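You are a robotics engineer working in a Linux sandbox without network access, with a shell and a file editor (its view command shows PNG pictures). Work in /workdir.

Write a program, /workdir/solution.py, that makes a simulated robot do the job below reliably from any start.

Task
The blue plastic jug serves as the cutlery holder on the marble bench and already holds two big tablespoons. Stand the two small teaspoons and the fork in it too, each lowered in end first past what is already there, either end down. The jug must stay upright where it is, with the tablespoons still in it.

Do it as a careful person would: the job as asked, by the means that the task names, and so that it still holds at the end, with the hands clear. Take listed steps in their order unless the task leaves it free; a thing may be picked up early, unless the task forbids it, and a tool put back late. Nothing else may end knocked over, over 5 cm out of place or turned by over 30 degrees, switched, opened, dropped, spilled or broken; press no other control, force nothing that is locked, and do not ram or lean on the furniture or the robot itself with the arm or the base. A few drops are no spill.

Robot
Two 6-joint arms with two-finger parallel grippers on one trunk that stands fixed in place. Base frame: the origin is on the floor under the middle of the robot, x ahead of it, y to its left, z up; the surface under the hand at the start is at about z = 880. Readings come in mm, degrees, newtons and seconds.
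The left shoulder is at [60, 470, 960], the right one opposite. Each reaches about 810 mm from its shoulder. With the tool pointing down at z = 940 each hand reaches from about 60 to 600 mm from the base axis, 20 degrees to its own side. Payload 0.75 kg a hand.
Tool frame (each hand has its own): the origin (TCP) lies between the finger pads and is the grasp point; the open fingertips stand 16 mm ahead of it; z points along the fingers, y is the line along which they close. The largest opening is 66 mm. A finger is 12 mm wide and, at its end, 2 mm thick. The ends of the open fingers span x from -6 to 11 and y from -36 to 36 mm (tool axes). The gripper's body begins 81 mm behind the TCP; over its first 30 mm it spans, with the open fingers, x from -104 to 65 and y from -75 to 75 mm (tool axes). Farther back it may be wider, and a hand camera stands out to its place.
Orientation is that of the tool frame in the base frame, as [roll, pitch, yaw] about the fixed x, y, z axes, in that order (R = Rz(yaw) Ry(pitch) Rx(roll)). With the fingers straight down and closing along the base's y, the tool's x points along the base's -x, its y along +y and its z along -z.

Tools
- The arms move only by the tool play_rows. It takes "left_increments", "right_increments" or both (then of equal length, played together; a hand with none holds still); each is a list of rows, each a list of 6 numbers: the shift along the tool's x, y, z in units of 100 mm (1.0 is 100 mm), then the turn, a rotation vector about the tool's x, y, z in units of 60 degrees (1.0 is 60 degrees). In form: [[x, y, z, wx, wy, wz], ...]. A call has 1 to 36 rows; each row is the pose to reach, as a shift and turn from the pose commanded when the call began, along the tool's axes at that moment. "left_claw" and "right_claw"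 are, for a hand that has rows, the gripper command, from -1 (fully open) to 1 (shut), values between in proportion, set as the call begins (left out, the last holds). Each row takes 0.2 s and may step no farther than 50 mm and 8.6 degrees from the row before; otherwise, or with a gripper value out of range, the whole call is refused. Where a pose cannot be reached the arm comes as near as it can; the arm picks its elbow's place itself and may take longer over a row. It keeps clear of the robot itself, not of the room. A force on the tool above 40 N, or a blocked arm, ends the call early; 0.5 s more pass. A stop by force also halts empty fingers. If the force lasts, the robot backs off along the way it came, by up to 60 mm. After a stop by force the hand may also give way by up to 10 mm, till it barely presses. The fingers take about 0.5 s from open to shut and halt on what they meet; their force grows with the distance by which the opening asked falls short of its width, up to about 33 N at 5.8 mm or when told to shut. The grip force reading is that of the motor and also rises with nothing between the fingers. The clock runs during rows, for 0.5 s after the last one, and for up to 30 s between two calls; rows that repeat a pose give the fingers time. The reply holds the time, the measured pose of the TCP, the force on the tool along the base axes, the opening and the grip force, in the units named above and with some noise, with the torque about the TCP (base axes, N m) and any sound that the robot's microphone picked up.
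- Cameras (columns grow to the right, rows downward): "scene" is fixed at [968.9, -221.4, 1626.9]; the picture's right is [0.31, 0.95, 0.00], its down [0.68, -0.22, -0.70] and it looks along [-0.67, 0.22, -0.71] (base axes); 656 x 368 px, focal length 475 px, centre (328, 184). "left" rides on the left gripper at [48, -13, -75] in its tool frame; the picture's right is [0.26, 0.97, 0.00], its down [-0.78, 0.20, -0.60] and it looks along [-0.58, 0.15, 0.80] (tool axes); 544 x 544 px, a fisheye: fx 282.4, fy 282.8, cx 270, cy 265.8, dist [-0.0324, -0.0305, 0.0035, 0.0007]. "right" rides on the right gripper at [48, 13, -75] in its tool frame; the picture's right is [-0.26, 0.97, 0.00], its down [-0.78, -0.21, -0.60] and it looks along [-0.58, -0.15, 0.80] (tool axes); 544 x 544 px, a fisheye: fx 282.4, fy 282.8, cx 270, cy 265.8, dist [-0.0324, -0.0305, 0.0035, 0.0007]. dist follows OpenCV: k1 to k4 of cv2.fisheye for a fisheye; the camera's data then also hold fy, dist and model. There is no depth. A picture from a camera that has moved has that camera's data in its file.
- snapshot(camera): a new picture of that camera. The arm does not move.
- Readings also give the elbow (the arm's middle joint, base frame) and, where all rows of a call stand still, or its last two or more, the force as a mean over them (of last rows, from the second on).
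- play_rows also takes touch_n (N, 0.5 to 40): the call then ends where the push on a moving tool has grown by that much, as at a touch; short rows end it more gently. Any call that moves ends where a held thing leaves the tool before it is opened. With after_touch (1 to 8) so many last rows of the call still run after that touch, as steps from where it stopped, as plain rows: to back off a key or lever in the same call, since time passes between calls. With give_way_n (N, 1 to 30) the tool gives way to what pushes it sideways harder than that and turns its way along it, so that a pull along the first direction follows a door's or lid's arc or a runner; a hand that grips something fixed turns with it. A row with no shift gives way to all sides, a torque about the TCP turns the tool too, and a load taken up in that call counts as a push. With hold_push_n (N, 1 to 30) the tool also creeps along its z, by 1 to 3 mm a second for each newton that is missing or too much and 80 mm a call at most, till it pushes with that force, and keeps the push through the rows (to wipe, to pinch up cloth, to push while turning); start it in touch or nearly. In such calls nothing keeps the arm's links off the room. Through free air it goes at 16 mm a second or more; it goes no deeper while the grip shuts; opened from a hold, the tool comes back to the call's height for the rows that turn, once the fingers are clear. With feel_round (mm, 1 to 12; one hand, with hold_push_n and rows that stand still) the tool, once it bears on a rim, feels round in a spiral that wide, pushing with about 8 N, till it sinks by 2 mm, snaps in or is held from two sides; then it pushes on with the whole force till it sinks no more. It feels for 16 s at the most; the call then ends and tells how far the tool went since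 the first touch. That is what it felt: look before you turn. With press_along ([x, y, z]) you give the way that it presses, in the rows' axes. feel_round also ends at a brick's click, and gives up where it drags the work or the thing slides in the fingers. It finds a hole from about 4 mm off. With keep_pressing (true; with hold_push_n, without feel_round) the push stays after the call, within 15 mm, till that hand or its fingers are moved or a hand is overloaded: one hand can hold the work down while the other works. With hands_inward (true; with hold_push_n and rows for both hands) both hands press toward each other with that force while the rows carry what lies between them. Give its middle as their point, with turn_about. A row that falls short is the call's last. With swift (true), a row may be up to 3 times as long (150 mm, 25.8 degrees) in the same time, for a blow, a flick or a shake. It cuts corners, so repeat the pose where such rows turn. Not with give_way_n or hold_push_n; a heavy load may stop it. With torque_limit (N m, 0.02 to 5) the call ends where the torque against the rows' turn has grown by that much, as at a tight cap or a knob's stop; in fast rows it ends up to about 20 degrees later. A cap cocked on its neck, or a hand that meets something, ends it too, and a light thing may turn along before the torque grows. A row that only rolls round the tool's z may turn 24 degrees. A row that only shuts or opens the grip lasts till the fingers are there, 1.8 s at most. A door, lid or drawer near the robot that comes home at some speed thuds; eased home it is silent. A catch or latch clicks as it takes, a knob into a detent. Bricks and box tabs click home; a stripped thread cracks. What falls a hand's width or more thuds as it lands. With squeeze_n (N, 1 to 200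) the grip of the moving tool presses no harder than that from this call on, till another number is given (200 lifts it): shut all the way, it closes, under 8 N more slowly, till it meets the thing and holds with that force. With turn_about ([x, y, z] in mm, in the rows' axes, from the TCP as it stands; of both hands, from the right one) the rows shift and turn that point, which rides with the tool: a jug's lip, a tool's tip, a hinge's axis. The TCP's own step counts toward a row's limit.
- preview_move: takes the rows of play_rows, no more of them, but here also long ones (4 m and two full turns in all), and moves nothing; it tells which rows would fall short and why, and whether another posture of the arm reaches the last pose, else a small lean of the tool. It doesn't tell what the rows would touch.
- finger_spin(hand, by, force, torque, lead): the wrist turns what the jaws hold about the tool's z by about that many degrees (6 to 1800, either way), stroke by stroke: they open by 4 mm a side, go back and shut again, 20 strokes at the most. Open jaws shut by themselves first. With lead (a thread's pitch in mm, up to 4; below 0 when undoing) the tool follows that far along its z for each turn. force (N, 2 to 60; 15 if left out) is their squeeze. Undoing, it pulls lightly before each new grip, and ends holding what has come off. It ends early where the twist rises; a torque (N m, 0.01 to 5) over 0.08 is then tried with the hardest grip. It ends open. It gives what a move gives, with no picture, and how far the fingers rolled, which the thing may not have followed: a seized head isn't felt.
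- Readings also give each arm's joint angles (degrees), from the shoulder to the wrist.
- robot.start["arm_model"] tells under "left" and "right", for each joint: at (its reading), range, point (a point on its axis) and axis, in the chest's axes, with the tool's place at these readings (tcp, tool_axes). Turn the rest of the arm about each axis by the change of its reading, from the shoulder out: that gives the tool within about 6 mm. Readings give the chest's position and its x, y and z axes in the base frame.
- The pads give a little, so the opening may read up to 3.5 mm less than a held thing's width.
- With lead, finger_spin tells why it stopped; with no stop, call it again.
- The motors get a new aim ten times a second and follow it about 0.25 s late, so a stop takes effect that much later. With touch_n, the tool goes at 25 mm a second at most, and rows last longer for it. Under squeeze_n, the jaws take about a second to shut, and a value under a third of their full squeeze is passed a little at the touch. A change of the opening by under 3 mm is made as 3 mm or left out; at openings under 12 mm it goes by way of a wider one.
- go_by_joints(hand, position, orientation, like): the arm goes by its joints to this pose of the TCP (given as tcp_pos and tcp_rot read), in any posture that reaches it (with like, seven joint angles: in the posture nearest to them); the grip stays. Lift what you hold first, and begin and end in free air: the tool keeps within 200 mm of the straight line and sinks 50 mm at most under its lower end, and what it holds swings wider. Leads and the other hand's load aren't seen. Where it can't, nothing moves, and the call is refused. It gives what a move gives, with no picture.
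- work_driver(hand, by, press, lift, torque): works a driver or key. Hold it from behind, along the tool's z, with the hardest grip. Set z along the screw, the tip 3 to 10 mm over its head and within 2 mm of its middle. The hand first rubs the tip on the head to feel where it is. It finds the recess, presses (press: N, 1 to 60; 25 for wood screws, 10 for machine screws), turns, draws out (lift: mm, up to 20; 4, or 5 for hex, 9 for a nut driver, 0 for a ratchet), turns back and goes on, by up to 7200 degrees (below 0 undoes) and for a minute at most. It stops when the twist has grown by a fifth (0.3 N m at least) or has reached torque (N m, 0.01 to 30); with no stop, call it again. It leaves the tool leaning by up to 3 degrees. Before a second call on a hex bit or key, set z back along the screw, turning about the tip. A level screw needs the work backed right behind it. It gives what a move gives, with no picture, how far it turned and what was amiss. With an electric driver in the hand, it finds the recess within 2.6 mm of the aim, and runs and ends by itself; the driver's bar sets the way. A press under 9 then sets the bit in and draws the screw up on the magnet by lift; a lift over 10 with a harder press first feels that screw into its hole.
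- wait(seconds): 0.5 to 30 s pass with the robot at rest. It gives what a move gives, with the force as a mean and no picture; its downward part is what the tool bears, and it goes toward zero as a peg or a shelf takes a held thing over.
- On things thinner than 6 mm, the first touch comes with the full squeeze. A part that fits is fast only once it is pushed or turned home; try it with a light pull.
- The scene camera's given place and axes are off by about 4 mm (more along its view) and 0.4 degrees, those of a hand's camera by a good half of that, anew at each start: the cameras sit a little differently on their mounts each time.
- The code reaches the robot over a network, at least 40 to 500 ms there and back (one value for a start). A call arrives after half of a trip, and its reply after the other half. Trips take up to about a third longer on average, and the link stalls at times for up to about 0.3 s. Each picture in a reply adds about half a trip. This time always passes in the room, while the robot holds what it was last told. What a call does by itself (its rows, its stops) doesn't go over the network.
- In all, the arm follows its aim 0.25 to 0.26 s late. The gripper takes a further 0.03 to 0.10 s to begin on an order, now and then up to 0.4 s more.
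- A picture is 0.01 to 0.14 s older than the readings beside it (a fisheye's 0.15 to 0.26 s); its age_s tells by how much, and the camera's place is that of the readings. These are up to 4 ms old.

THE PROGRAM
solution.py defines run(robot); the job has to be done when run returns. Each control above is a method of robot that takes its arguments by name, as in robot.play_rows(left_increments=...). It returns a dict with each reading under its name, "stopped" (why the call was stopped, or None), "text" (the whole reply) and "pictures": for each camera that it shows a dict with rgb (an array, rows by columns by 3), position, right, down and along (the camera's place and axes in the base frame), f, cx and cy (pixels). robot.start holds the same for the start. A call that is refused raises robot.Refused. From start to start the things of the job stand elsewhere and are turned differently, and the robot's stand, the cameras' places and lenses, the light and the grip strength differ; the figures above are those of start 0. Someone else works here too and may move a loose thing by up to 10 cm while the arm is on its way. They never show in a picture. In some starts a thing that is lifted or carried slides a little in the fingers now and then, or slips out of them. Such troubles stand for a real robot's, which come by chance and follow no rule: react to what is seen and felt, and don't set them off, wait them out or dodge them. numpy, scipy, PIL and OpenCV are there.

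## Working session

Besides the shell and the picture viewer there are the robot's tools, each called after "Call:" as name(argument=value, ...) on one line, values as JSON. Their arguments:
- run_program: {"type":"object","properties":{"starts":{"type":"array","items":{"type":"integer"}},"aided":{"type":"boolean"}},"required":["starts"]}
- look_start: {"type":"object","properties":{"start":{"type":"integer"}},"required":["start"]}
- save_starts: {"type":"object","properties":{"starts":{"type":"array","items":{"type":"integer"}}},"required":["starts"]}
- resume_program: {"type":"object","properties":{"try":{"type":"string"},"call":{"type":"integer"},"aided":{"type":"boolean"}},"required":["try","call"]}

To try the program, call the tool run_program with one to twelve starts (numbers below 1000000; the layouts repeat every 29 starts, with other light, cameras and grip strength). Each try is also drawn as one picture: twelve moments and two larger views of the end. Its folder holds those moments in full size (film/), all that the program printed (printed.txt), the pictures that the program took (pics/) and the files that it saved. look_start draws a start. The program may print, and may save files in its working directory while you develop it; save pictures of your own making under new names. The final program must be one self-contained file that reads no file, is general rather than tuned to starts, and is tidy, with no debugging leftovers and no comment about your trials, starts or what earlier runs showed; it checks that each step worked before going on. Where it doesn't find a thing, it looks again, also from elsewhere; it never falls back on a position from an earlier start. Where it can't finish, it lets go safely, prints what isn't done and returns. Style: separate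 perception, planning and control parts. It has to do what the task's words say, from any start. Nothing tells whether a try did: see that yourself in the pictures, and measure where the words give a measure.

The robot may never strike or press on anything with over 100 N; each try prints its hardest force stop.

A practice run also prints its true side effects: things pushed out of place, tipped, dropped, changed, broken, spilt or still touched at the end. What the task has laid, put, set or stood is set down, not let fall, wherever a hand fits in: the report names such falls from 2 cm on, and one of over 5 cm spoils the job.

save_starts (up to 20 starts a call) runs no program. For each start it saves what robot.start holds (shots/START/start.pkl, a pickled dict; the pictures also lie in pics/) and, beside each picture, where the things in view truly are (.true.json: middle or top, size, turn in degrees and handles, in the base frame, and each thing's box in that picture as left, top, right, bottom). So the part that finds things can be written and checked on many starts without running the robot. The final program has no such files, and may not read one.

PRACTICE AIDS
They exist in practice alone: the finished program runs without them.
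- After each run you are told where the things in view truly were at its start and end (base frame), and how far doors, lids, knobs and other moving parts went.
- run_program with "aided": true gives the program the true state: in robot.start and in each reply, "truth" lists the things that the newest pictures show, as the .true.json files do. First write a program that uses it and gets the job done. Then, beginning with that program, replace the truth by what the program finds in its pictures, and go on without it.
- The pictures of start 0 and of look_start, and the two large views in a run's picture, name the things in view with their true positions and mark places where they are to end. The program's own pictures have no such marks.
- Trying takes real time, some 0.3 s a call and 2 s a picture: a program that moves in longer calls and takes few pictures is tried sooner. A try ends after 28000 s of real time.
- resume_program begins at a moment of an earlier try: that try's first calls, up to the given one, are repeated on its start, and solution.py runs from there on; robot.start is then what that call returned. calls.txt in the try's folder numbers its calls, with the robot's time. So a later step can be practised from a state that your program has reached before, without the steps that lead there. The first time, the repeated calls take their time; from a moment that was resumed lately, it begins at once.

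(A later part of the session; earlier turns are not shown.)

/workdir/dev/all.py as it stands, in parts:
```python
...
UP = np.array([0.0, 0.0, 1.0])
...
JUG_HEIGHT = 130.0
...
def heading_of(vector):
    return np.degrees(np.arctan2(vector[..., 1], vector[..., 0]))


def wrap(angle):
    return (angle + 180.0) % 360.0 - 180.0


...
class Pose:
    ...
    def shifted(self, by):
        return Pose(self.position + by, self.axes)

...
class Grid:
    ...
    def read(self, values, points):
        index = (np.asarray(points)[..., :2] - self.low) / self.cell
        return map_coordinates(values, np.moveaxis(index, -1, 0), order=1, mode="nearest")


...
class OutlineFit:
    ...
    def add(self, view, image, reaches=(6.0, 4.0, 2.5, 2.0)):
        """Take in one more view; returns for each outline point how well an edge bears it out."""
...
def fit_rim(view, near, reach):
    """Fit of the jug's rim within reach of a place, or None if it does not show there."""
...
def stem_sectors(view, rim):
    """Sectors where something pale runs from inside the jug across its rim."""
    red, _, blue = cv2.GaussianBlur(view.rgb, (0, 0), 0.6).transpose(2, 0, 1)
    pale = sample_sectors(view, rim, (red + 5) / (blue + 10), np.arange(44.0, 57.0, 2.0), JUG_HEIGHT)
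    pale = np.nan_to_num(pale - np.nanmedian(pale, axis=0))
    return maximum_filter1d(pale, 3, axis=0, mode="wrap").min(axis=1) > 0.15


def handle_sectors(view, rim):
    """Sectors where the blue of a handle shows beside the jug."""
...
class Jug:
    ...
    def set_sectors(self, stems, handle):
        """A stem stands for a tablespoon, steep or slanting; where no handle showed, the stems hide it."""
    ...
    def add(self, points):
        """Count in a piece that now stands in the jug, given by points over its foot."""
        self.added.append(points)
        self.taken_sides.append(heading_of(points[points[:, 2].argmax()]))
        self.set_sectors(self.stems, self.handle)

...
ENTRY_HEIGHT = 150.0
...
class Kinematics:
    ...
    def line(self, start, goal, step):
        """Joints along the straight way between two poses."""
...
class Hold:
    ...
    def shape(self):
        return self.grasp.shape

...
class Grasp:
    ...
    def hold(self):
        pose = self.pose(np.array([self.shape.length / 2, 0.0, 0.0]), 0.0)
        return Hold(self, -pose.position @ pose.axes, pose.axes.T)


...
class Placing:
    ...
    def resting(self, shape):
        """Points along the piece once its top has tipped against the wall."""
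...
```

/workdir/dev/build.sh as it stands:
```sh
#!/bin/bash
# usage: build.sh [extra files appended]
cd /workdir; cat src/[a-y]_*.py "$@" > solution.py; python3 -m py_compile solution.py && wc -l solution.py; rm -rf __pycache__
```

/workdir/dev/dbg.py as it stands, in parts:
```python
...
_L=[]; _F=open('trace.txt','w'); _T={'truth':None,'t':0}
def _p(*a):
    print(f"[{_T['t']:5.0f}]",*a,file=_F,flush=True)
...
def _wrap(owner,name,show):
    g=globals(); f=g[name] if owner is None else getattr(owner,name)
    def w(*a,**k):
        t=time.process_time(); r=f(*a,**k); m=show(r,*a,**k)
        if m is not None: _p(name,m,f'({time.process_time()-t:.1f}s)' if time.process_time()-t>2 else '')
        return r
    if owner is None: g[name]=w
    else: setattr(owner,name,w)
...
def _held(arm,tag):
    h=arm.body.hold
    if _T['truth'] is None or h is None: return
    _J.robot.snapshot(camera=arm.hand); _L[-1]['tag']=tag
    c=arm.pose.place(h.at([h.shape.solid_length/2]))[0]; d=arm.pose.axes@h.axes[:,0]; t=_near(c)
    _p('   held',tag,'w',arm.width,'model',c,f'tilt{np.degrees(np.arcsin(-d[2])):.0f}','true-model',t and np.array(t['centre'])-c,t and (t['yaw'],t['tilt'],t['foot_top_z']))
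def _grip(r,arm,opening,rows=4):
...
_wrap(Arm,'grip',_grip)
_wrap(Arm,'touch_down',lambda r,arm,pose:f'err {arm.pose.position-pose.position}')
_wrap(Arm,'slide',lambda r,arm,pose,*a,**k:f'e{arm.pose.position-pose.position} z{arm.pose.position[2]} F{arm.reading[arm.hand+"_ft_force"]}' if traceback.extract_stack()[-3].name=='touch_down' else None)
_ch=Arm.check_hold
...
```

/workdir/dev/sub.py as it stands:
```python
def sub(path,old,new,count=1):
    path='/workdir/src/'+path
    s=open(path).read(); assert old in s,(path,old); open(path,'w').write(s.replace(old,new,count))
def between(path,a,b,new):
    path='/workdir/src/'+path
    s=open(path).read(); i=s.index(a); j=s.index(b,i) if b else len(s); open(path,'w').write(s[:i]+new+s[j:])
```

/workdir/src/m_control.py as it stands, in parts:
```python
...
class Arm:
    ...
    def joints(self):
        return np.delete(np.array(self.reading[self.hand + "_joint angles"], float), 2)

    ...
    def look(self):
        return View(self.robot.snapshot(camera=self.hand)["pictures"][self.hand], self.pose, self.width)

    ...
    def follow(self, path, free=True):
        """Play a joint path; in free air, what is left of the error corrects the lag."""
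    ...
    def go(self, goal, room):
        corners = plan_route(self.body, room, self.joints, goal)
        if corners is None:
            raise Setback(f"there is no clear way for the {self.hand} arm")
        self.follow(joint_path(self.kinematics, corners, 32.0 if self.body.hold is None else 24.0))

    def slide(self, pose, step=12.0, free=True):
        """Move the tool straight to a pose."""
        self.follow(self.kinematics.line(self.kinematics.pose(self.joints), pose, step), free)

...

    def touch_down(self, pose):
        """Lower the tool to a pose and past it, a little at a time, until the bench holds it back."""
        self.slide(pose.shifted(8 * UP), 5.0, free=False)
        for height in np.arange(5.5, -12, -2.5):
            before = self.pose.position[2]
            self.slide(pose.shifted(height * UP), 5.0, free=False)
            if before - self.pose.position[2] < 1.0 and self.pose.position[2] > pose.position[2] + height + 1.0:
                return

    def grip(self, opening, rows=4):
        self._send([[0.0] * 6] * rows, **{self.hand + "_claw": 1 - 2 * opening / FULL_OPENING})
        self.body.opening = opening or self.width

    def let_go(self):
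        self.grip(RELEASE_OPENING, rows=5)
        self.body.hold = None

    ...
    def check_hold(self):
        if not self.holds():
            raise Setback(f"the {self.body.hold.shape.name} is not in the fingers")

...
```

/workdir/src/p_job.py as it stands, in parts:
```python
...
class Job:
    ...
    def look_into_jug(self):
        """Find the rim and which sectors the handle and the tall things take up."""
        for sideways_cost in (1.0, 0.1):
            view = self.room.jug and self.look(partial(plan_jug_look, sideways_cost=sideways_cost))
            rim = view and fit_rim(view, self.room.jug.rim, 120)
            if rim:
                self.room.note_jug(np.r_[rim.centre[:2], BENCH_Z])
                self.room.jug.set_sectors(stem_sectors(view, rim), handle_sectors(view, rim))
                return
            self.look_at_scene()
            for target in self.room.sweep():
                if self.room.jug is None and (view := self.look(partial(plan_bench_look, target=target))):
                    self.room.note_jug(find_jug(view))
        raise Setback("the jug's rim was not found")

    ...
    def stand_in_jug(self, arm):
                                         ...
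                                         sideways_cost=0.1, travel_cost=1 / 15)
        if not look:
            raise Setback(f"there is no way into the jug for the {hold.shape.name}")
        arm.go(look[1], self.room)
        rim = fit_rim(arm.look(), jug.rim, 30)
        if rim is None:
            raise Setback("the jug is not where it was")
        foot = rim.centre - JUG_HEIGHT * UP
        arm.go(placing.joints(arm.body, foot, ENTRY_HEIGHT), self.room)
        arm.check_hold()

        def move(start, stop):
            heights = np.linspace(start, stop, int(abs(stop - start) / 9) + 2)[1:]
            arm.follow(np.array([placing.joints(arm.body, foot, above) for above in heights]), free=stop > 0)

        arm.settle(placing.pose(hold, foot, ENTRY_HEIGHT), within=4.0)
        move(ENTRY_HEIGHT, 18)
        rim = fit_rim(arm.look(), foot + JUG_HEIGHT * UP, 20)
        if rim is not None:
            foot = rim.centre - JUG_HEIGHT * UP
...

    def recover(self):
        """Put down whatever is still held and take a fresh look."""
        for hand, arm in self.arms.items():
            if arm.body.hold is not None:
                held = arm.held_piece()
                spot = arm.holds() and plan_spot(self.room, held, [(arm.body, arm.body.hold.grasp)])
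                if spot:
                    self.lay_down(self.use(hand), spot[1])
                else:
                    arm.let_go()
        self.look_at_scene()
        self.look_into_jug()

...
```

```bash
cd /workdir/dev; python3 - <<'E'
from sub import *
between('m_control.py','    def touch_down','    def grip','''    def touch_down(self, pose, give=12.0):
        """Lower the tool to a pose and past it, a little at a time, until something holds it back."""
        self.slide(pose.shifted(8 * UP), 5.0, free=False)
        for height in np.arange(5.5, -give, -2.5):
            before = self.pose.position[2]
            self.slide(pose.shifted(height * UP), 5.0, free=False)
            if before - self.pose.position[2] < 1.0 and self.pose.position[2] > pose.position[2] + height + 1.0:
                return

    def withdraw(self, rise):
        """Draw the open fingers back along themselves, then up."""
        pose = self.pose
        back = pose.shifted(-25 * pose.axes[:, 2])
        self.follow(np.r_[self.kinematics.line(pose, back, 7.0),
                          self.kinematics.line(back, back.shifted(rise * UP), 14.0)], free=False)

''')
between('p_job.py','        def move(start, stop):','    def recover','''        for start, stop in ((ENTRY_HEIGHT, 80), (80, 35), (35, 14)):
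            arm.check_hold()
            rim = fit_rim(arm.look(), foot + JUG_HEIGHT * UP, 20)
            if rim is not None:
                foot = rim.centre - JUG_HEIGHT * UP
            heights = np.linspace(start, stop, int((start - stop) / 9) + 2)
            arm.follow(np.array([placing.joints(arm.body, foot, above) for above in heights]), free=stop > 50)
        arm.touch_down(placing.pose(hold, foot, 0), give=6.0)
        arm.check_hold()
        arm.let_go()
        self.wanted.remove(hold.shape)
        jug.add(placing.resting(hold.shape))
        arm.withdraw(60)
        self.look_into_jug()

''')
sub('p_job.py','''        arm.go(placing.joints(arm.body, foot, ENTRY_HEIGHT), self.room)
        arm.check_hold()

''','''        arm.go(placing.joints(arm.body, foot, ENTRY_HEIGHT), self.room)
''')
sub('p_job.py','''                self.room.jug.set_sectors(stem_sectors(view, rim), handle_sectors(view, rim))
''','''                if not self.room.jug.added:
                    self.room.jug.set_sectors(stem_sectors(view, rim), handle_sectors(view, rim))
''')
s=open('dbg.py').read()
s=s.replace('''    _J.robot.snapshot(camera=arm.hand); _L[-1]['tag']=tag
''','''    if traceback.extract_stack()[-3].name=='lay_down': return
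    _J.robot.snapshot(camera=arm.hand); _L[-1]['tag']=tag; _L[-1]['grasp']=(h.shape.name,h.grasp.from_end,h.grasp.lean,h.grasp.spin,h.grasp.roll)
''')
s=s.replace('''    _p('   held',tag,'w',arm.width,'model',c,f'tilt{np.degrees(np.arcsin(-d[2])):.0f}','true-model',t and np.array(t['centre'])-c,t and (t['yaw'],t['tilt'],t['foot_top_z']))''',
'''    A=arm.pose.axes@h.axes; J=[x['top'] for x in _T['truth'] if x['name']=='jug']
    _p(f'   held #{len(_L)-1} w',arm.width,'model',c,'true-model',t and np.array(t['centre'])-c,t and f"dyaw{wrap(t['yaw']-heading_of(-A[:,1])):.0f} dtilt{t['tilt']-np.degrees(np.arccos(A[2,2])):.0f} {t['foot_top_z']}",'jug',J and J[0][:2])''')
s=s.replace("lambda r,arm,pose:f'err","lambda r,arm,pose,**k:f'err")
s=s.replace('''_wrap(Arm,'slide',''','''0 and _wrap(Arm,'slide',''')
s+='''
def _injug():
    T=_T['truth'] or []; J=[x['top'] for x in T if x['name']=='jug']
    if not J: return
    for t in T:
        d=np.array(t.get('centre',[0,0,0]))-J[0]
        if t['name'] in('teaspoon','fork','tablespoon') and np.hypot(*d[:2])<110:
            _p('   in jug',t['name'],f"r{np.hypot(*d[:2]):.0f} side{heading_of(d)%360:.0f} z{t['centre'][2]:.0f} {t['foot_top_z']} tilt{t['tilt']}")
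_wrap(Job,'look_into_jug',lambda r,s:_injug())
'''
open('dbg.py','w').write(s)
E
cd ..; dev/build.sh dev/dbg.py
```

```text
1480 solution.py
```

Call:
run_program(starts=[5,0,9], aided=true)

```text
start 5: the program crashed; ended at 504 s after 273 calls; force stops 0; side effects: none; picture: runs/013_start5/film.png
truly, at the start (base frame, mm): teaspoon middle [337.0, 351.0, 883.0], turned -167.0 degrees; jug top [302.0, 122.0, 884.0], turned -35.0 degrees; teaspoon middle [464.0, 421.0, 883.0], turned -75.0 degrees; fork middle [402.0, -221.0, 884.0], turned -177.0 degrees; tablespoon middle [337.0, 101.0, 971.0], turned -45.0 degrees; measuring jug middle [322.0, 108.0, 945.0], turned -35.0 degrees; tablespoon middle [331.0, 116.0, 964.0], turned -114.0 degrees; dough ball middle [620.0, 325.0, 909.0], turned 90.0 degrees; dough ball middle [620.0, 400.0, 909.0], turned 90.0 degrees; coffee cup middle [590.0, 232.0, 906.0], turned 90.0 degrees; dough board middle [620.0, 400.0, 886.0], turned -90.0 degrees; dough ball middle [620.0, 475.0, 909.0], turned 90.0 degrees; tea glass middle [590.0, 52.0, 924.0], turned 90.0 degrees; arak glass middle [590.0, 132.0, 921.0], turned 90.0 degrees; clay dish middle [610.0, -86.0, 899.0], turned 90.0 degrees; garlic clove middle [551.0, 647.0, 886.0], turned 154.0 degrees
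truly, at the end (base frame, mm): teaspoon middle [264.0, 123.0, 945.0], turned -90.0 degrees; jug top [302.0, 122.0, 884.0], turned -36.0 degrees; teaspoon middle [296.0, 85.0, 945.0], turned -11.0 degrees; fork middle [335.0, 150.0, 979.0], turned -41.0 degrees; measuring jug middle [322.0, 108.0, 945.0], turned -36.0 degrees; tablespoon middle [336.0, 100.0, 971.0], turned -45.0 degrees; tablespoon middle [331.0, 116.0, 964.0], turned -113.0 degrees; arak glass middle [590.0, 132.0, 921.0], turned 90.0 degrees; tea glass middle [590.0, 52.0, 924.0], turned 90.0 degrees; coffee cup middle [590.0, 232.0, 906.0], turned 90.0 degrees; dough ball middle [620.0, 325.0, 909.0], turned 90.0 degrees; clay dish middle [610.0, -86.0, 899.0], turned 90.0 degrees; dough ball middle [620.0, 475.0, 909.0], turned 90.0 degrees; garlic clove middle [551.0, 647.0, 886.0], turned 154.0 degrees; dough ball middle [620.0, 400.0, 909.0], turned 90.0 degrees; dough cloth middle [369.0, 792.0, 883.0], its own corners [[278.0, 871.0, 881.0], [278.0, 864.0, 883.0], [283.0, 864.0, 884.0], [289.0, 868.0, 886.0]], 27% lying open
truly, parts that move: dough press ram slides from 0 (shut) to 86 (open) mm: -0 at the start, -0 to -0 on the way, -0 at the end
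oon stands in the jug.
Setback: the jug is not where it was.
Setback: the jug is not where it was.
Setback: the jug is not where it was.
Setback: the jug is not where it was.
Traceback (most recent call last):
  File "solution.py", line 1469, in run
    try: _J.work()
         ~~~~~~~^^
  File "solution.py", line 1391, in work
    self.work_on(piece)
    ~~~~~~~~~~~~^^^^^^^
  File "solution.py", line 1369, in work_on
    self.stand_in_jug(arm)
    ~~~~~~~~~~~~~~~~~^^^^^
  File "solution.py", line 1346, in stand_in_jug
    self.look_into_jug()
    ~~~~~~~~~~~~~~~~~~^^
  File "solution.py", line 1427, in w
    t=time.process_time(); r=f(*a,**k); m=show(r,*a,**k)
                             ~^^^^^^^^
  File "solution.py", line 1241, in look_into_jug
    view = self.room.jug and self.look(partial(plan_jug_look, sideways_cost=sideways_cost))
                             ~~~~~~~~~^^^^^^^^^^^^^^^^^^^^^^^^^^^^^^^^^^^^^^^^^^^^^^^^^^^^^
  File "solution.py", line 1222, in look
    arm = self.use(hand)
  File "solution.py", line 1211, in use
    self.park(*(set(self.arms) - {hand}))
    ~~~~~~~~~^^^^^^^^^^^^^^^^^^^^^^^^^^^^
  File "solution.py", line 1206, in park
    arm.go(arm.rest_joints, self.room)
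    ~~~~~~^^^^^^^^^^^^^^^^^^^^^^^^^^^^
  File "solution.py", line 1136, in go
    self.follow(joint_path(self.kinematics, corners, 32.0 if self.body.hold is None else 24.0))
    ~~~~~~~~~~~^^^^^^^^^^^^^^^^^^^^^^^^^^^^^^^^^^^^^^^^^^^^^^^^^^^^^^^^^^^^^^^^^^^^^^^^^^^^^^^^
  File "solution.py", line 1111, in follow
    self._play(np.array(aims + aims[-1:]))
    ~~~~~~~~~~^^^^^^^^^^^^^^^^^^^^^^^^^^^^
  File "solution.py", line 1123, in _play
    self._send(rows.tolist())
    ~~~~~~~~~~^^^^^^^^^^^^^^^
  File "solution.py", line 1126, in _send
    self.reading = self.robot.play_rows(**{self.hand + "_increments": rows}, **more)
                   ~~~~~~~~~~~~~~~~~~~~^^^^^^^^^^^^^^^^^^^^^^^^^^^^^^^^^^^^^^^^^^^^^
  File "solution.py", line 1412, in f
    o=getattr(s.r,k)(**kw); s.n+=1; _T['t']=o.get('time_s',_T['t'])
Refused: row 1 steps farther than a row can; nothing moved

start 0: the program ran to its end; ended at 952 s after 356 calls; force stops 0; side effects: none; picture: runs/013_start0/film.png
truly, at the start (base frame, mm): teaspoon middle [385.0, 223.0, 883.0], turned -17.0 degrees; teaspoon middle [501.0, 239.0, 883.0], turned -164.0 degrees; fork middle [479.0, -293.0, 884.0], turned -13.0 degrees; measuring jug middle [530.0, 74.0, 945.0], turned -88.0 degrees; tablespoon middle [533.0, 58.0, 971.0], turned -98.0 degrees; tablespoon middle [542.0, 72.0, 964.0], turned -167.0 degrees; tea glass middle [680.0, 0.0, 924.0], turned 90.0 degrees; coffee cup middle [680.0, 180.0, 906.0], turned 90.0 degrees; arak glass middle [680.0, 80.0, 921.0], turned 90.0 degrees; dough ball middle [670.0, 325.0, 909.0], turned 90.0 degrees
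truly, at the end (base frame, mm): teaspoon middle [534.0, 132.0, 942.0], turned 120.0 degrees; jug top [528.0, 100.0, 884.0], turned -86.0 degrees; teaspoon middle [535.0, 111.0, 928.0], turned 63.0 degrees; fork middle [523.0, 77.0, 967.0], turned 11.0 degrees; pomegranate half middle [623.0, -515.0, 916.0], turned 90.0 degrees; lemon half middle [623.0, -420.0, 911.0], turned 90.0 degrees; orange half middle [623.0, -325.0, 915.0], turned 90.0 degrees; dough cloth middle [419.0, 792.0, 883.0], its own corners [[328.0, 871.0, 881.0], [328.0, 864.0, 883.0], [333.0, 864.0, 884.0], [339.0, 868.0, 886.0]], 27% lying open
truly, parts that move: dough press ram slides from 0 (shut) to 86 (open) mm: -0 at the start, -0 to -0 on the way, -0 at the end
A teaspoon stands in the jug.
A teaspoon stands in the jug.
Setback: the fork was lost from view.
Setback: the fork was lost from view.
Setback: the fork was lost from view.
Setback: the fork was lost from view.
Setback: the fork was lost from view.
Setback: the fork was lost from view.
Setback: the fork was lost from view.
Setback: the fork was lost from view.
Setback: the fork was lost from view.
Setback: the fork was lost from view.
Setback: the fork was lost from view.
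Setback: the fork was lost from view.
Setback: the fork was lost from view.
A fork stands in the jug.

start 9: the program ran to its end; ended at 839 s after 331 calls; force stops 0; side effects: none; picture: runs/013_start9/film.png
truly, at the start (base frame, mm): teaspoon middle [397.0, 311.0, 883.0], turned -46.0 degrees; jug top [468.0, 154.0, 884.0], turned -177.0 degrees; teaspoon middle [481.0, 402.0, 883.0], turned 83.0 degrees; fork middle [522.0, -82.0, 884.0], turned -135.0 degrees; tablespoon middle [427.0, 149.0, 971.0], turned 173.0 degrees; measuring jug middle [443.0, 153.0, 945.0], turned -177.0 degrees; tablespoon middle [441.0, 141.0, 964.0], turned 104.0 degrees; pomegranate half middle [673.0, -465.0, 916.0], turned 90.0 degrees; lemon half middle [673.0, -370.0, 911.0], turned 90.0 degrees; orange half middle [673.0, -275.0, 915.0], turned 90.0 degrees; fruit board middle [720.0, -370.0, 888.0], turned -90.0 degrees; pomegranate half middle [767.0, -465.0, 916.0], turned 90.0 degrees; lemon half middle [767.0, -370.0, 911.0], turned 90.0 degrees; drinking glass middle [790.0, -584.0, 933.0], turned 90.0 degrees; soup bowl middle [720.0, -720.0, 911.0], turned 90.0 degrees; orange half middle [767.0, -275.0, 915.0], turned 90.0 degrees
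truly, at the end (base frame, mm): teaspoon middle [459.0, 133.0, 927.0], turned 104.0 degrees; jug top [459.0, 143.0, 884.0], turned -173.0 degrees; teaspoon middle [468.0, 140.0, 928.0], turned -22.0 degrees; fork middle [532.0, -71.0, 884.0], turned -138.0 degrees; tablespoon middle [419.0, 147.0, 971.0], turned 174.0 degrees; tablespoon middle [428.0, 142.0, 965.0], turned 103.0 degrees; measuring jug middle [435.0, 140.0, 945.0], turned -173.0 degrees
A teaspoon stands in the jug.
Setback: the teaspoon is not in the fingers.
A teaspoon stands in the jug.
Setback: the fork is not in the fingers.
Setback: the fork was lost from view.
Setback: the fork was lost from view.
Setback: the fork was lost from view.
Setback: the fork cannot be taken where it lies.
Setback: the fork cannot be taken where it lies.
Setback: the fork was lost from view.
Setback: the fork cannot be taken where it lies.
Setback: the fork was lost from view.
Setback: the fork cannot be taken where it lies.
Setback: the fork cannot be taken where it lies.
Setback: the fork cannot be taken where it lies.
Setback: the fork cannot be taken where it lies.
```

```bash
cd /workdir; grep -v 'find_pieces\|set_sectors' runs/013_start5/trace.txt | cut -c1-190 | head -90
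```

```text
[   19] fit_rim #1 (array([ 294.5,  119. , 1013.5]), array([-3.1, -3.5,  3.5]), array([0.1, 0.1, 0. ])) 
[   19]    in jug tablespoon r41 side329 z971 [880.0, 1061.0] tilt95
[   19]    in jug tablespoon r30 side348 z964 [884.0, 1045.0] tilt117
[   22] plan_move left c1.7 from19 lean48.0 spin0.0 roll0.0  
[   33] track_piece #3 0.85 [341.8 351.  884.  283.7   2.2   1.1  -0. ] 
[   35] mid #4 0.66 [341.6 353.6 881.7 283.9   3.3   1.3   0. ]
[   41] touch_down err [ 1.  -1.1  4.1] 
[   43] grip left 0.0 -> 9.5 F32.5 at [330.2 401.5 900.3] [3.7, 2.7, 5.3] q[ -20.    0.  142.   61.   64. -137.] 
[   45]    held #5 w 9.5 model [338.9 355.5 927.2] true-model [-4.9 -2.5 -6.2] dyaw-1 dtilt-2 [917.0, 926.0] jug []
[   53] fit_rim #6 (array([ 295.8,  118.1, 1016.4]), array([ 1.4, -0.9,  6.4]), array([ 0.2, -0.1,  0. ])) 
[   56]    held #7 w 9.5 model [ 270.7  130.1 1098.3] true-model [-0.7 -0.1 -6.3] dyaw-0 dtilt2 [1031.0, 1153.0] jug [302.0, 122.0]
[   56] fit_rim #8 (array([ 295. ,  118.6, 1014.8]), array([-0.8,  0.5, -1.6]), array([ 0., -0.,  0.])) 
[   58]    held #9 w 9.5 model [ 270.2  123.8 1026.7] true-model [-0.2  1.2 -5.7] dyaw-1 dtilt2 [959.0, 1082.0] jug []
[   58] fit_rim #10 (array([ 296.7,  119.8, 1015.3]), array([1.7, 1.2, 0.5]), array([0. , 0.1, 0. ])) 
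[   61]    held #11 w 9.5 model [263.7 119.3 985.2] true-model [-0.7  1.7 -6.2] dyaw0 dtilt2 [917.0, 1041.0] jug []
[   61] fit_rim #12 (array([ 297.5,  121. , 1014.2]), array([ 0.8,  1.1, -1.1]), array([0.1, 0. , 0. ])) 
[   67] touch_down err [-0.7 -0.4  2.4] 
[   67]    held #13 w 9.5 model [264.5 120.6 951. ] true-model [-0.5  2.4 -6. ] dyaw0 dtilt2 [883.0, 1007.0] jug []
[   69] grip left 19.0 -> 19.4 F0.1 at [ 268.4  121.  1000. ] [6.5, -7.8, 3.9] q[ 49.  22.  76.  22. 101.  50.] 
[   69] placed [-18.4   0.    4. ] side 180.0 swing [-13.3  -8.9   0. ] c1.7
[   75] fit_rim #14 (array([ 294.7,  120.4, 1014.1]), array([0.2, 1.4, 4.1]), array([-0.,  0.,  0.])) 
[   75]    in jug teaspoon r38 side178 z945 [883.0, 1007.0] tilt79
[   75]    in jug tablespoon r41 side329 z971 [880.0, 1061.0] tilt94
[   75]    in jug tablespoon r30 side348 z964 [883.0, 1045.0] tilt117
[   75] PRINT A teaspoon stands in the jug.
[   79] plan_move left c1.9 from19 lean48.0 spin0.0 roll0.0  
[   89] track_piece #16 0.46 [457.1 419.8 884.4  15.6   1.1   0.2   0. ] 
[   92] mid #17 0.40 [458.1 424.1 882.   15.3   2.5   0.9  -0.3]
[  100] touch_down err [ 1.2  0.  -0.8] 
[  102] grip left 0.0 -> 9.9 F32.9 at [410.4 413.7 895.6] [-1.4, 4.0, 9.6] q[ 24.  -4. 146. -97.  28. 129.] 
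[  104]    held #18 w 9.9 model [453.2 425.2 925.7] true-model [ 7.8 -4.2  2.3] dyaw-2 dtilt-1 [924.0, 933.0] jug []
[  110] fit_rim #19 (array([ 297.3,  115.9, 1016.7]), array([ 2.6, -4.5,  6.7]), array([ 0.2, -0.1,  0. ])) 
[  113]    held #20 w 9.9 model [ 296.   104.9 1100.2] true-model [ 2.  -0.9 -9.2] dyaw-1 dtilt1 [1029.0, 1153.0] jug []
[  113] fit_rim #21 (array([ 298.7,  116.5, 1015. ]), array([ 1.4,  0.7, -1.7]), array([0., 0., 0.])) 
[  116]    held #22 w 9.9 model [ 294.7   94.2 1030.5] true-model [ 1.3 -0.2 -9.5] dyaw-1 dtilt1 [959.0, 1083.0] jug []
[  116] fit_rim #23 (array([ 299.9,  118. , 1015.3]), array([1.2, 1.5, 0.3]), array([0.1, 0. , 0. ])) 
[  118]    held #24 w 9.9 model [293.4  83.6 984. ] true-model [  1.6   0.4 -10. ] dyaw-2 dtilt1 [912.0, 1036.0] jug [302.0, 122.0]
[  118] fit_rim #25 (array([ 300.9,  119.3, 1015.1]), array([ 1.1,  1.3, -0.3]), array([ 0.1, -0.1,  0. ])) 
[  123] touch_down err [ 0.1 -2.3  4.6] 
[  123]    held #26 w 9.9 model [295.1  83.  954.6] true-model [ 0.9  2.  -9.6] dyaw-1 dtilt-1 [884.0, 1007.0] jug [302.0, 122.0]
[  126] grip left 19.0 -> 18.7 F0.1 at [ 296.2   89.1 1004.2] [-2.2, 2.2, -2.1] q[ 48.   5. 100.  30.  58. 116.] 
[  126] placed [ -3.8 -21.6   4. ] side 260.0 swing [0. 0. 0.] c1.9
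[  132] fit_rim #27 (array([ 298.3,  116.5, 1015.1]), array([ 3.6, -3.9,  5.1]), array([-0.1, -0.1,  0. ])) 
[  132]    in jug teaspoon r38 side178 z945 [883.0, 1007.0] tilt79
[  132]    in jug teaspoon r37 side261 z945 [884.0, 1007.0] tilt79
[  132]    in jug tablespoon r30 side348 z964 [883.0, 1045.0] tilt117
[  132]    in jug tablespoon r41 side329 z971 [880.0, 1061.0] tilt94
[  132] PRINT A teaspoon stands in the jug.
[  140] plan_move right c4.4 from118 lean37.0 spin180.0 roll0.0  
[  151] track_piece #29 0.70 [ 394.6 -223.2  875.4  274.7    2.9    0.1    0.1] 
[  154] mid #30 0.76 [ 394.7 -222.2  876.5  273.5    3.2    0.4   -1.4]
[  161] touch_down err [0.  2.5 2.5] 
[  163] grip right 0.0 -> 5.4 F32.8 at [ 395.9 -242.2  894.6] [4.9, 1.1, 0.5] q[  18.   13.  114.   43.   53. -103.] 
[  165]    held #31 w 5.4 model [ 393.7 -223.3  917.7] true-model [4.3 0.3 6.3] dyaw-1 dtilt-3 [920.0, 929.0] jug [302.0, 122.0]
[  174] fit_rim #32 None 
[  174] PRINT Setback: the jug is not where it was.
[  191] touch_down err [ 0.2  1.6 -5.6] 
[  193] grip right 19.0 -> 19.0 F0.0 at [ 327.9 -100.6  893.4] [4.0, 1.1, 9.5] q[ 40.  18. 109.  49.  47. -97.] 
[  210] fit_rim #34 (array([ 294.1,  119.2, 1014.4]), array([-3.4, -3.3,  4.4]), array([-0.1,  0. ,  0. ])) 
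[  210]    in jug teaspoon r38 side178 z945 [883.0, 1007.0] tilt79
[  210]    in jug teaspoon r37 side261 z945 [884.0, 1007.0] tilt79
[  210]    in jug tablespoon r41 side329 z971 [880.0, 1061.0] tilt94
[  210]    in jug tablespoon r30 side348 z964 [883.0, 1045.0] tilt117
[  214] plan_move right c1.8 from118 lean37.0 spin180.0 roll0.0  
[  231] track_piece #36 0.67 [322.3 -77.9 875.2 284.3   3.    0.4  -0. ] 
[  234] mid #37 0.74 [318.7 -78.1 875.9 284.9   3.    1.7   0.3]
[  239] touch_down err [ 0.6 -0.5  2.4] 
[  241] grip right 0.0 -> 5.4 F32.9 at [ 323.3 -100.1  893.4] [-0.1, -2.4, 6.8] q[ 42.  17. 108.  43.  46. -91.] 
[  243]    held #38 w 5.4 model [319.2 -78.9 911.2] true-model [2.8 2.9 7.8] dyaw-1 dtilt-3 [914.0, 923.0] jug []
[  251] fit_rim #39 None 
[  251] PRINT Setback: the jug is not where it was.
[  268] touch_down err [ 0.8  0.8 -6.7] 
[  270] grip right 19.0 -> 19.0 F0.0 at [363.3 -98.8 892.5] [7.5, 2.7, 8.2] q[  36.   27.   93.   43.   62. -105.] 
[  288] fit_rim #41 (array([ 294.1,  119.4, 1013.9]), array([-3.2, -2.9,  3.9]), array([-0.,  0., -0.])) 
[  288]    in jug teaspoon r38 side178 z945 [883.0, 1007.0] tilt79
[  288]    in jug teaspoon r37 side261 z945 [884.0, 1007.0] tilt79
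[  288]    in jug tablespoon r41 side329 z971 [880.0, 1061.0] tilt94
[  288]    in jug tablespoon r30 side348 z964 [883.0, 1045.0] tilt117
[  292] plan_move right c1.8 from118 lean37.0 spin180.0 roll0.0  
[  309] track_piece #43 0.64 [352.7 -77.  872.8 298.9   3.    0.1   0. ] 
[  312] mid #44 0.66 [349.4 -79.3 875.2 299.1   2.7   1.5   0. ]
[  319] touch_down err [1.6 0.1 2.4] 
[  321] grip right 0.0 -> 5.4 F33.2 at [359.2 -98.4 892.8] [3.8, 1.7, 9.8] q[  38.   26.   93.   40.   62. -101.] 
[  323]    held #45 w 5.4 model [349.1 -80.9 909. ] true-model [2.9 3.9 8. ] dyaw-2 dtilt-3 [912.0, 922.0] jug []
[  330] fit_rim #46 None 
[  330] PRINT Setback: the jug is not where it was.
[  345] touch_down err [-0.8  1.  -5.4] 
[  347] grip right 19.0 -> 19.4 F0.1 at [396.1 -94.5 894.2] [-7.4, -5.5, 1.5] q[  35.   38.   73.   37.   79. -111.] 
[  365] fit_rim #48 (array([ 294.9,  119.1, 1014.6]), array([-2.6, -3.4,  4.6]), array([-0.1, -0.1,  0. ])) 
[  365]    in jug teaspoon r38 side178 z945 [883.0, 1007.0] tilt79
```

```bash
cd /workdir; grep -v 'find_pieces\|tablespoon' runs/013_start0/trace.txt | cut -c1-170 | head -58; echo; tail -22 runs/013_start0/trace.txt | cut -c1-170
```

```text
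[   25] fit_rim #1 (array([ 533.4,   95.3, 1006.2]), array([ 2.8, -6.7, -3.8]), array([ 0.4, -0.5, -0. ])) 
[   25] set_sectors stems [267, 273, 279, 285, 291] handle [267.] 
[   27] plan_move left c6.6 from19 lean37.0 spin0.0 roll0.0  
[   42] track_piece #3 0.86 [503.7 239.1 884.4 282.3  -0.1   0.8   0. ] 
[   45] mid #4 0.74 [498.  238.7 882.6 282.6   0.1   3.3   0.3]
[   53] touch_down err [ 2.7 -0.7  2. ] 
[   55] grip left 0.0 -> 9.2 F32.8 at [491.4 283.3 900.4] [-12.5, 1.6, 1.7] q[  10.   19.  106.   48.   48. -100.] 
[   57]    held #5 w 9.2 model [499.2 241.3 928.3] true-model [ 2.8 -0.3 -3.3] dyaw3 dtilt-2 [919.0, 931.0] jug []
[   67] fit_rim #6 (array([ 531.8,   94.5, 1011. ]), array([-1.6, -0.9,  1. ]), array([-0.5,  0.2,  0. ])) 
[   70]    held #7 w 8.9 model [ 534.5  100.1 1089.4] true-model [ 5.5 -1.1  6.6] dyaw2 dtilt5 [1032.0, 1159.0] jug []
[   70] fit_rim #8 None 
[   74]    held #9 w 8.9 model [ 546.1   87.5 1024.7] true-model [ 5.9 -1.5  5.3] dyaw3 dtilt6 [967.0, 1093.0] jug []
[   74] fit_rim #10 (array([ 532.3,  100.9, 1010.5]), array([ 0.4,  6.4, -0.5]), array([-0., -0., -0.])) 
[   77]    held #11 w 8.9 model [559.7  89.2 977.9] true-model [ 6.3 -3.2  4.1] dyaw3 dtilt6 [920.0, 1044.0] jug []
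[   77] fit_rim #12 (array([ 531. ,  100. , 1009.5]), array([-1.3, -0.8, -1. ]), array([-0.,  0.,  0.])) 
[   87] touch_down err [ 0.2 -1.  -2.1] 
[   87]    held #13 w 8.9 model [560.5  88.3 941.3] true-model [ 6.5 -2.3  4.7] dyaw3 dtilt6 [883.0, 1008.0] jug []
[   90] grip left 19.0 -> 19.1 F0.0 at [556.7  90.3 985.5] [2.6, -2.1, 5.0] q[  42.   32.   65.  -18.   48. -150.] 
[   90] placed [13.9 -5.1  4. ] side 340.0 swing [ -9.9 -12.5   0. ] c3.1
[   90] set_sectors stems [267, 273, 279, 285, 291] handle [267.] 
[   96] fit_rim #14 (array([ 536.1,   95.9, 1007.6]), array([ 2.7,  0.5, -2.4]), array([ 0.4, -0.6, -0. ])) 
[   96]    in jug teaspoon r14 side54 z929 [880.0, 977.0] tilt132
[   96] PRINT A teaspoon stands in the jug.
[  100] plan_move left c7.1 from19 lean48.0 spin0.0 roll0.0  
[  116] track_piece #16 0.67 [383.1 222.8 885.4  69.3  -1.1  -0.    0. ] 
[  118] mid #17 0.56 [387.8 220.4 884.   69.4  -2.3  -2.    0.3]
[  129] touch_down err [-0.6  0.3 -1.5] 
[  131] grip left 0.0 -> 9.9 F33.2 at [369.  173.2 897.3] [0.4, -8.1, 10.4] q[ 60.  40.  74. -36. 101. 132.] 
[  134]    held #18 w 9.9 model [385.9 217.  928.2] true-model [-0.9  5.  -0.2] dyaw3 dtilt-3 [924.0, 932.0] jug []
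[  148] fit_rim #19 (array([ 532.5,   94.8, 1011.4]), array([-3.6, -1. ,  1.4]), array([-0.9,  0.3,  0. ])) 
[  152]    held #20 w 9.9 model [ 527.2  115.  1087.5] true-model [ 2.8  0.  -2.5] dyaw4 dtilt2 [1022.0, 1148.0] jug []
[  152] fit_rim #21 (array([ 530.8,  102.7, 1007.9]), array([-1.8,  7.9, -3.5]), array([-0.1, -0. ,  0. ])) 
[  156]    held #22 w 9.9 model [ 540.   126.7 1018.3] true-model [ 2.   0.3 -2.3] dyaw3 dtilt3 [952.0, 1079.0] jug []
[  156] fit_rim #23 (array([ 530.7,  100. , 1004.8]), array([-0.1, -2.7, -3.1]), array([-0.1,  0. , -0. ])) 
[  159]    held #24 w 9.9 model [553.1 125.3 972. ] true-model [ 0.9 -0.3 -3. ] dyaw4 dtilt3 [906.0, 1032.0] jug []
[  159] fit_rim #25 (array([ 529.3,   99.5, 1008.7]), array([-1.3, -0.5,  3.9]), array([-0.1, -0.1,  0. ])) 
[  166] touch_down err [1.7 2.7 3.6] 
[  166]    held #26 w 9.6 model [553.  128.4 947.2] true-model [ 0.  -1.4 -2.2] dyaw3 dtilt2 [882.0, 1008.0] jug []
[  169] grip left 19.0 -> 18.5 F0.1 at [542.9 128.  993.9] [-5.9, 9.0, 3.3] q[  45.   40.   49.  -29.   78. -106.] 
[  169] placed [14.1 16.8  4. ] side 50.0 swing [ -9.9 -12.6   0. ] c7.1
[  169] set_sectors stems [267, 273, 279, 285, 291] handle [267.] 
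[  176] fit_rim #27 (array([ 536. ,   99. , 1008.2]), array([-0. ,  3.2, -1.8]), array([ 0.4, -0.6, -0. ])) 
[  176]    in jug teaspoon r34 side60 z945 [881.0, 1008.0] tilt86
[  176]    in jug teaspoon r10 side66 z927 [881.0, 973.0] tilt136
[  176] PRINT A teaspoon stands in the jug.
[  190] plan_move right c8.7 from100 lean-15 spin180 roll0 f(470,-110,-30)0.00 
[  199] track_piece #29 0.91 [ 489.9 -293.9  878.9   76.7    1.6   -0.3    0. ] 
[  202] mid #30 0.82 [ 482.6 -292.2  879.2   77.9    2.2    2.9    0.7]
[  209] touch_down err [ 0.3 -0.5  2.8] 
[  212] grip right 0.0 -> 5.9 F33.6 at [ 482.8 -289.8  893.7] [-0.8, 0.0, 9.7] q[ 19.  20.  97.  13.  54. 115.] 
[  214]    held #31 w 5.9 model [ 485.2 -291.8  925.7] true-model [ 0.8 -1.2  2.3] dyaw-1 dtilt-4 [924.0, 931.0] jug [529.0, 102.0]
[  238] touch_down err [-0.   1.2  1.3] 
[  240] grip right 19.0 -> 18.5 F0.2 at [ 471.  -109.1  897.2] [17.5, 18.3, 2.1] q[  46.   39.   63.  -15.   74. -100.] 
[  245] plan_move left c3.3 from68 lean48.0 spin0.0 roll0.0  
[  265] track_piece #33 0.67 [ 472.1 -107.7  877.6  325.5    0.8    0.6   -0. ] 
[  269] mid #34 0.05 [ 483.4 -112.   880.2  325.5   -0.3   -3.3   -0.8]
[  269] PRINT Setback: the fork was lost from view.
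[  290] fit_rim #36 (array([ 527.1,   98.2, 1008.7]), array([-2.9, -7.3, -1.3]), array([-0.1,  0.2,  0. ])) 

[  902] grip left 0.0 -> 7.9 F32.7 at [433.8 -99.1 897.2] [1.0, -5.6, 9.7] q[ 63.  48.  60. -44.  35.  54.] 
[  904]    held #100 w 7.9 model [ 463.6 -107.1  898.8] true-model [ 5.4 -0.9  2.2] dyaw4 dtilt-4 [896.0, 905.0] jug [529.0, 102.0]
[  916] fit_rim #101 (array([ 528.1,   98.3, 1008.3]), array([ 1. ,  0.2, -1.7]), array([ 0.1,  0.6, -0. ])) 
[  920]    held #102 w 7.6 model [ 503.9   90.8 1128.3] true-model [-1.9  0.2 -0.3] dyaw2 dtilt2 [1032.0, 1224.0] jug [529.0, 102.0]
[  920] fit_rim #103 None 
[  923]    held #104 w 7.6 model [ 512.    80.7 1039.3] true-model [-1.   0.3 -0.3] dyaw3 dtilt1 [942.0, 1135.0] jug [529.0, 102.0]
[  923] fit_rim #105 (array([ 533.2,   99.7, 1010.7]), array([5.1, 1.4, 2.4]), array([-0.1,  0.1, -0. ])) 
[  926]    held #106 w 7.6 model [ 527.7   63.9 1013.1] true-model [-2.7  3.1 -0.1] dyaw4 dtilt-4 [919.0, 1107.0] jug [529.0, 102.0]
[  926] fit_rim #107 (array([ 533.4,  100.2, 1009.7]), array([ 0.3,  0.5, -1. ]), array([0., 0., 0.])) 
[  937] touch_down err [ 1.3  0.2 -6. ] 
[  937]    held #108 w 7.6 model [528.4  65.5 971.2] true-model [-3.4  6.5  1.8] dyaw3 dtilt-12 [884.0, 1063.0] jug [528.0, 100.0]
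[  939] grip left 19.0 -> 18.8 F0.1 at [ 522.7   71.2 1004.4] [23.5, -15.9, 5.6] q[ 36.  35.  54.  16.  65. 135.] 
[  939] placed [ -2.4 -13.9   4. ] side 260.0 swing [-10.  -12.5   0. ] c3.2
[  939] set_sectors stems [267, 273, 279, 285, 291] handle [267.] 
[  946] fit_rim #109 (array([ 527.8,   95.8, 1009.5]), array([ 0.6, -2.3, -0.5]), array([-0.1,  0.2,  0. ])) 
[  946]    in jug teaspoon r33 side79 z942 [879.0, 1005.0] tilt95
[  946]    in jug teaspoon r13 side58 z928 [880.0, 976.0] tilt133
[  946]    in jug fork r24 side258 z967 [882.0, 1052.0] tilt60
[  946]    in jug tablespoon r31 side301 z965 [883.0, 1047.0] tilt116
[  946]    in jug tablespoon r41 side280 z970 [880.0, 1061.0] tilt89
[  946] PRINT A fork stands in the jug.
[  952] calls 356
```

```bash
cd /workdir; grep -v 'find_pieces\|tablespoon' runs/013_start9/trace.txt | cut -c1-170 | head -92
```

```text
[   19] fit_rim #1 (array([ 460.9,  155.7, 1007.2]), array([-9.3,  4.6, -2.8]), array([-0., -0.,  0.])) 
[   19] set_sectors stems [183, 189, 195, 201, 207] handle [180.] 
[  102] plan_move left c6.6 from68 lean0 spin0 roll0 t(470,520,45)0.00 
[  111] track_piece #16 0.77 [394.9 310.  879.3  47.2   1.   -0.1   0. ] 
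[  114] mid #17 0.72 [402.6 316.8 882.4  45.9   3.6  -3.   -2.2]
[  125] touch_down err [-7.4  1.6  3.1] 
[  127] grip left 0.0 -> 6.5 F32.9 at [403.8 320.1 897.5] [-7.1, 0.0, 13.2] q[ 21.  11. 108.   5.  62.  67.] 
[  129]    held #18 w 6.5 model [391.6 317.7 922.7] true-model [ 0.4  0.3 -2.7] dyaw-4 dtilt-3 [916.0, 924.0] jug [468.0, 154.0]
[  141] touch_down err [-2.3 -0.5  0. ] 
[  143] grip left 19.0 -> 18.4 F0.1 at [470.9 526.9 896.1] [-2.6, 2.3, 12.9] q[-8. 17. 99. -0. 64. 37.] 
[  150] plan_move left c2.9 from19 lean48.0 spin0.0 roll0.0  
[  159] track_piece #20 0.75 [459.8 527.1 879.9  44.9   3.1  -1.1  -0. ] 
[  162] mid #21 0.50 [457.4 529.1 885.   42.1   5.5   0.3  -3.3]
[  174] touch_down err [ 1.5  0.  -5.7] 
[  176] grip left 0.0 -> 9.7 F32.8 at [421.4 495.5 893.7] [1.9, -1.5, 7.3] q[ 15.   1. 138. -74.  37. 122.] 
[  179]    held #22 w 9.7 model [456.4 526.  930.3] true-model [  7.6 -11.   10.7] dyaw-4 dtilt-5 [937.0, 946.0] jug [468.0, 154.0]
[  194] fit_rim #23 (array([453.9, 156.4, 993.5]), array([ -7. ,   0.7, -16.5]), array([ 0.4, -0.7, -0. ])) 
[  198]    held #24 w 9.4 model [ 471.5  164.3 1076.5] true-model [ 5.5 -3.3  9.5] dyaw-1 dtilt7 [1024.0, 1149.0] jug [468.0, 154.0]
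[  198] fit_rim #25 (array([456.3, 153.5, 998.8]), array([ 2.4, -2.9,  5.3]), array([ 0., -0.,  0.])) 
[  202]    held #26 w 9.4 model [ 481.   153.7 1011.8] true-model [ 6.  -3.7  9.2] dyaw-3 dtilt6 [959.0, 1084.0] jug [468.0, 154.0]
[  202] fit_rim #27 (array([458.7, 156.6, 999.5]), array([2.4, 3.1, 0.7]), array([-0. ,  0.1,  0. ])) 
[  205]    held #28 w 9.4 model [488.  161.7 957. ] true-model [ 6.  -4.7  9. ] dyaw-3 dtilt6 [904.0, 1029.0] jug [468.0, 154.0]
[  205] fit_rim #29 (array([ 461.6,  159.6, 1001.2]), array([2.9, 3. , 1.8]), array([ 0.1, -0.3,  0. ])) 
[  212] touch_down err [ 0.6 -1.3 13.9] 
[  212]    held #30 w 9.4 model [494.8 163.4 949.6] true-model [ 5.2 -5.4  9.4] dyaw-3 dtilt6 [897.0, 1022.0] jug [468.0, 154.0]
[  214] grip left 19.0 -> 19.4 F0.1 at [490.1 162.  998.3] [6.1, -7.9, 24.0] q[  44.   22.   77.  -26.   64. -118.] 
[  214] placed [18.1  3.2  4. ] side 10.0 swing [0. 0. 0.] c2.9
[  214] set_sectors stems [183, 189, 195, 201, 207] handle [180.] 
[  222] fit_rim #31 (array([ 454.5,  154.7, 1003.6]), array([-6.4, -1. , -6.4]), array([ 0.1, -0. , -0. ])) 
[  222]    in jug teaspoon r18 side264 z937 [881.0, 993.0] tilt121
[  222] PRINT A teaspoon stands in the jug.
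[  226] plan_move left c6.4 from68 lean0 spin180 roll0 t(470,370,-120)0.00 
[  237] track_piece #33 0.83 [480.8 390.1 877.8 175.   -0.2  -1.5   0. ] 
[  240] mid #34 0.74 [480.3 400.6 879.3 176.4   3.9  -1.5   1. ]
[  245] touch_down err [ 0.3 -0.9  6.8] 
[  247] grip left 0.0 -> 6.8 F32.7 at [481.8 399.7 898.1] [16.3, -2.8, 0.7] q[ 8. 20. 95.  4. 66.  1.] 
[  249]    held #35 w 6.8 model [486.8 398.3 930.4] true-model [-2.8  0.7 -2.4] dyaw-4 dtilt-3 [924.0, 933.0] jug [468.0, 154.0]
[  261] touch_down err [-0.2 -0.2  0.7] 
[  263] grip left 19.0 -> 17.6 F0.1 at [470.2 371.5 896.6] [0.8, -0.3, 13.8] q[14. 18. 97. -0. 64. 74.] 
[  269] plan_move left c3.1 from19 lean37.0 spin0.0 roll0.0  
[  284] track_piece #37 0.68 [469.4 361.3 883.7 237.7   4.9  -3.2   0. ] 
[  287] mid #38 0.47 [472.7 364.4 892.8 237.8   3.7  -3.4  -0.1]
[  293] touch_down err [1.9 0.2 6.5] 
[  295] grip left 0.0 -> 0.0 F26.4 at [500.  404.6 914.4] [-9.3, -0.1, 0.8] q[  -5.   38.   71.   32.   98. -130.] 
[  297]    held #39 w 0.0 model [472.9 366.3 939.5] true-model [ -1.9   3.7 -56.5] dyaw-2 dtilt-5 [880.0, 887.0] jug [468.0, 154.0]
[  297] PRINT Setback: the teaspoon is not in the fingers.
[  300] grip left 19.0 -> 19.1 F0.0 at [497.8 403.6 954.5] [-4.6, -0.6, -6.6] q[  -5.   35.   68.   33.  104. -127.] 
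[  318] fit_rim #41 (array([ 464.7,  155. , 1008.9]), array([-5.6,  3.9, -1.1]), array([-0.,  0.,  0.])) 
[  318]    in jug teaspoon r18 side264 z937 [881.0, 993.0] tilt121
[  326] plan_move left c3.1 from19 lean37.0 spin0.0 roll0.0  
[  340] track_piece #44 0.71 [470.9 360.3 883.3 237.8   4.9  -3.6   0. ] 
[  343] mid #45 0.48 [471.7 364.9 891.1 237.4   4.4  -3.1  -0.6]
[  351] touch_down err [ 1.5 -1.1  1.9] 
[  353] grip left 0.0 -> 9.0 F32.6 at [498.4 402.9 908.1] [6.8, 2.2, 7.4] q[  -5.   38.   73.   33.   97. -132.] 
[  356]    held #46 w 9.0 model [473.6 364.  939. ] true-model [ -1.6   7.  -16. ] dyaw-2 dtilt-1 [914.0, 932.0] jug [468.0, 154.0]
[  367] fit_rim #47 (array([ 464.2,  156.5, 1014.6]), array([-0.6,  1.4,  4.6]), array([ 1. , -0.2,  0. ])) 
[  370]    held #48 w 8.6 model [ 459.7  142.3 1103.4] true-model [  0.3 -11.3   0.6] dyaw-1 dtilt5 [1042.0, 1167.0] jug [468.0, 154.0]
[  370] fit_rim #49 None 
[  374]    held #50 w 8.6 model [ 459.2  133.  1031.6] true-model [ -1.2 -10.   -0.6] dyaw-1 dtilt4 [969.0, 1093.0] jug [468.0, 154.0]
[  374] fit_rim #51 (array([ 465.9,  154.9, 1010.4]), array([ 1.8, -1.6, -4.1]), array([ 0., -0., -0.])) 
[  377]    held #52 w 8.6 model [460.4 124.3 972.5] true-model [-0.4  0.7  3.5] dyaw-3 dtilt-16 [920.0, 1032.0] jug [468.0, 154.0]
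[  377] fit_rim #53 (array([ 468.2,  157.1, 1009.7]), array([ 2.3,  2.3, -0.8]), array([ 0.1, -0.1,  0. ])) 
[  383] touch_down err [1.1 0.3 5.2] 
[  383]    held #54 w 8.6 model [463.9 125.3 949.3] true-model [-0.9  2.7  5.7] dyaw-2 dtilt-22 [901.0, 1009.0] jug [459.0, 143.0]
[  386] grip left 19.0 -> 18.7 F0.1 at [464.5 130.2 997.1] [11.4, -4.7, -2.5] q[26. 25. 76. 41. 70. 95.] 
[  386] placed [ -3.2 -18.1   4. ] side 260.0 swing [0. 0. 0.] c3.1
[  386] set_sectors stems [183, 189, 195, 201, 207] handle [180.] 
[  393] fit_rim #55 (array([ 455.2,  144.9, 1011.1]), array([ -9.6, -10.2,   1.1]), array([ 0.2, -0.1, -0. ])) 
[  393]    in jug teaspoon r10 side270 z927 [882.0, 972.0] tilt138
[  393]    in jug teaspoon r9 side342 z928 [881.0, 976.0] tilt46
[  393] PRINT A teaspoon stands in the jug.
[  402] plan_move right c8.7 from100 lean-15 spin180 roll15 f(500,-110,-45)0.00 (2.2s)
[  417] track_piece #57 0.49 [525.5 -80.6 880.2 316.5  -0.3  -1.    0. ] 
[  420] mid #58 0.81 [521.7 -77.1 878.7 316.7   0.9   0.4   0.4]
[  427] touch_down err [-0.3  1.4 11.3] 
[  429] grip right 0.0 -> 0.0 F25.8 at [518.4 -78.1 896.2] [3.2, 4.3, 8.1] q[ 46.  45.  55. -17.  66. -85.] 
[  431]    held #59 w 0.0 model [518.1 -75.5 912.6] true-model [ 13.9   4.5 -28.6] dyaw-5 dtilt-2 [880.0, 887.0] jug [459.0, 143.0]
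[  431] PRINT Setback: the fork is not in the fingers.
[  434] grip right 19.0 -> 19.1 F0.2 at [516.5 -78.9 924.6] [-6.5, -6.9, -2.9] q[ 46.  45.  49. -16.  73. -87.] 
[  451] fit_rim #61 (array([ 455.2,  143.9, 1008.7]), array([-6.3,  3.3, -1.3]), array([ 0., -0.,  0.])) 
[  451]    in jug teaspoon r10 side270 z927 [882.0, 972.0] tilt138
[  451]    in jug teaspoon r9 side342 z928 [881.0, 976.0] tilt46
[  462] plan_move left c12.4 from67 lean42 spin0 roll15 f(470,-110,-45)0.00 
[  478] track_piece #63 0.72 [535.6 -73.6 875.1 313.1   1.3  -1.5   0. ] 
[  481] mid #64 0.14 [526.  -68.  870.9 312.6   3.3   2.3   0. ]
[  481] PRINT Setback: the fork was lost from view.
[  499] fit_rim #66 (array([ 455.6,  144.2, 1008.9]), array([-5.6,  3.5, -1.1]), array([ 0. , -0.1,  0. ])) 
[  499]    in jug teaspoon r10 side270 z927 [882.0, 972.0] tilt138
[  499]    in jug teaspoon r9 side342 z928 [881.0, 976.0] tilt46
[  507] plan_move left c11.5 from67 lean42 spin0 roll15 f(470,-110,-45)0.00 
[  523] track_piece #68 0.71 [533.  -71.9 876.7 313.3   1.2  -1.2  -0. ] 
[  526] mid #69 0.13 [523.3 -65.5 871.6 312.7   3.5   2.8   0. ]
```

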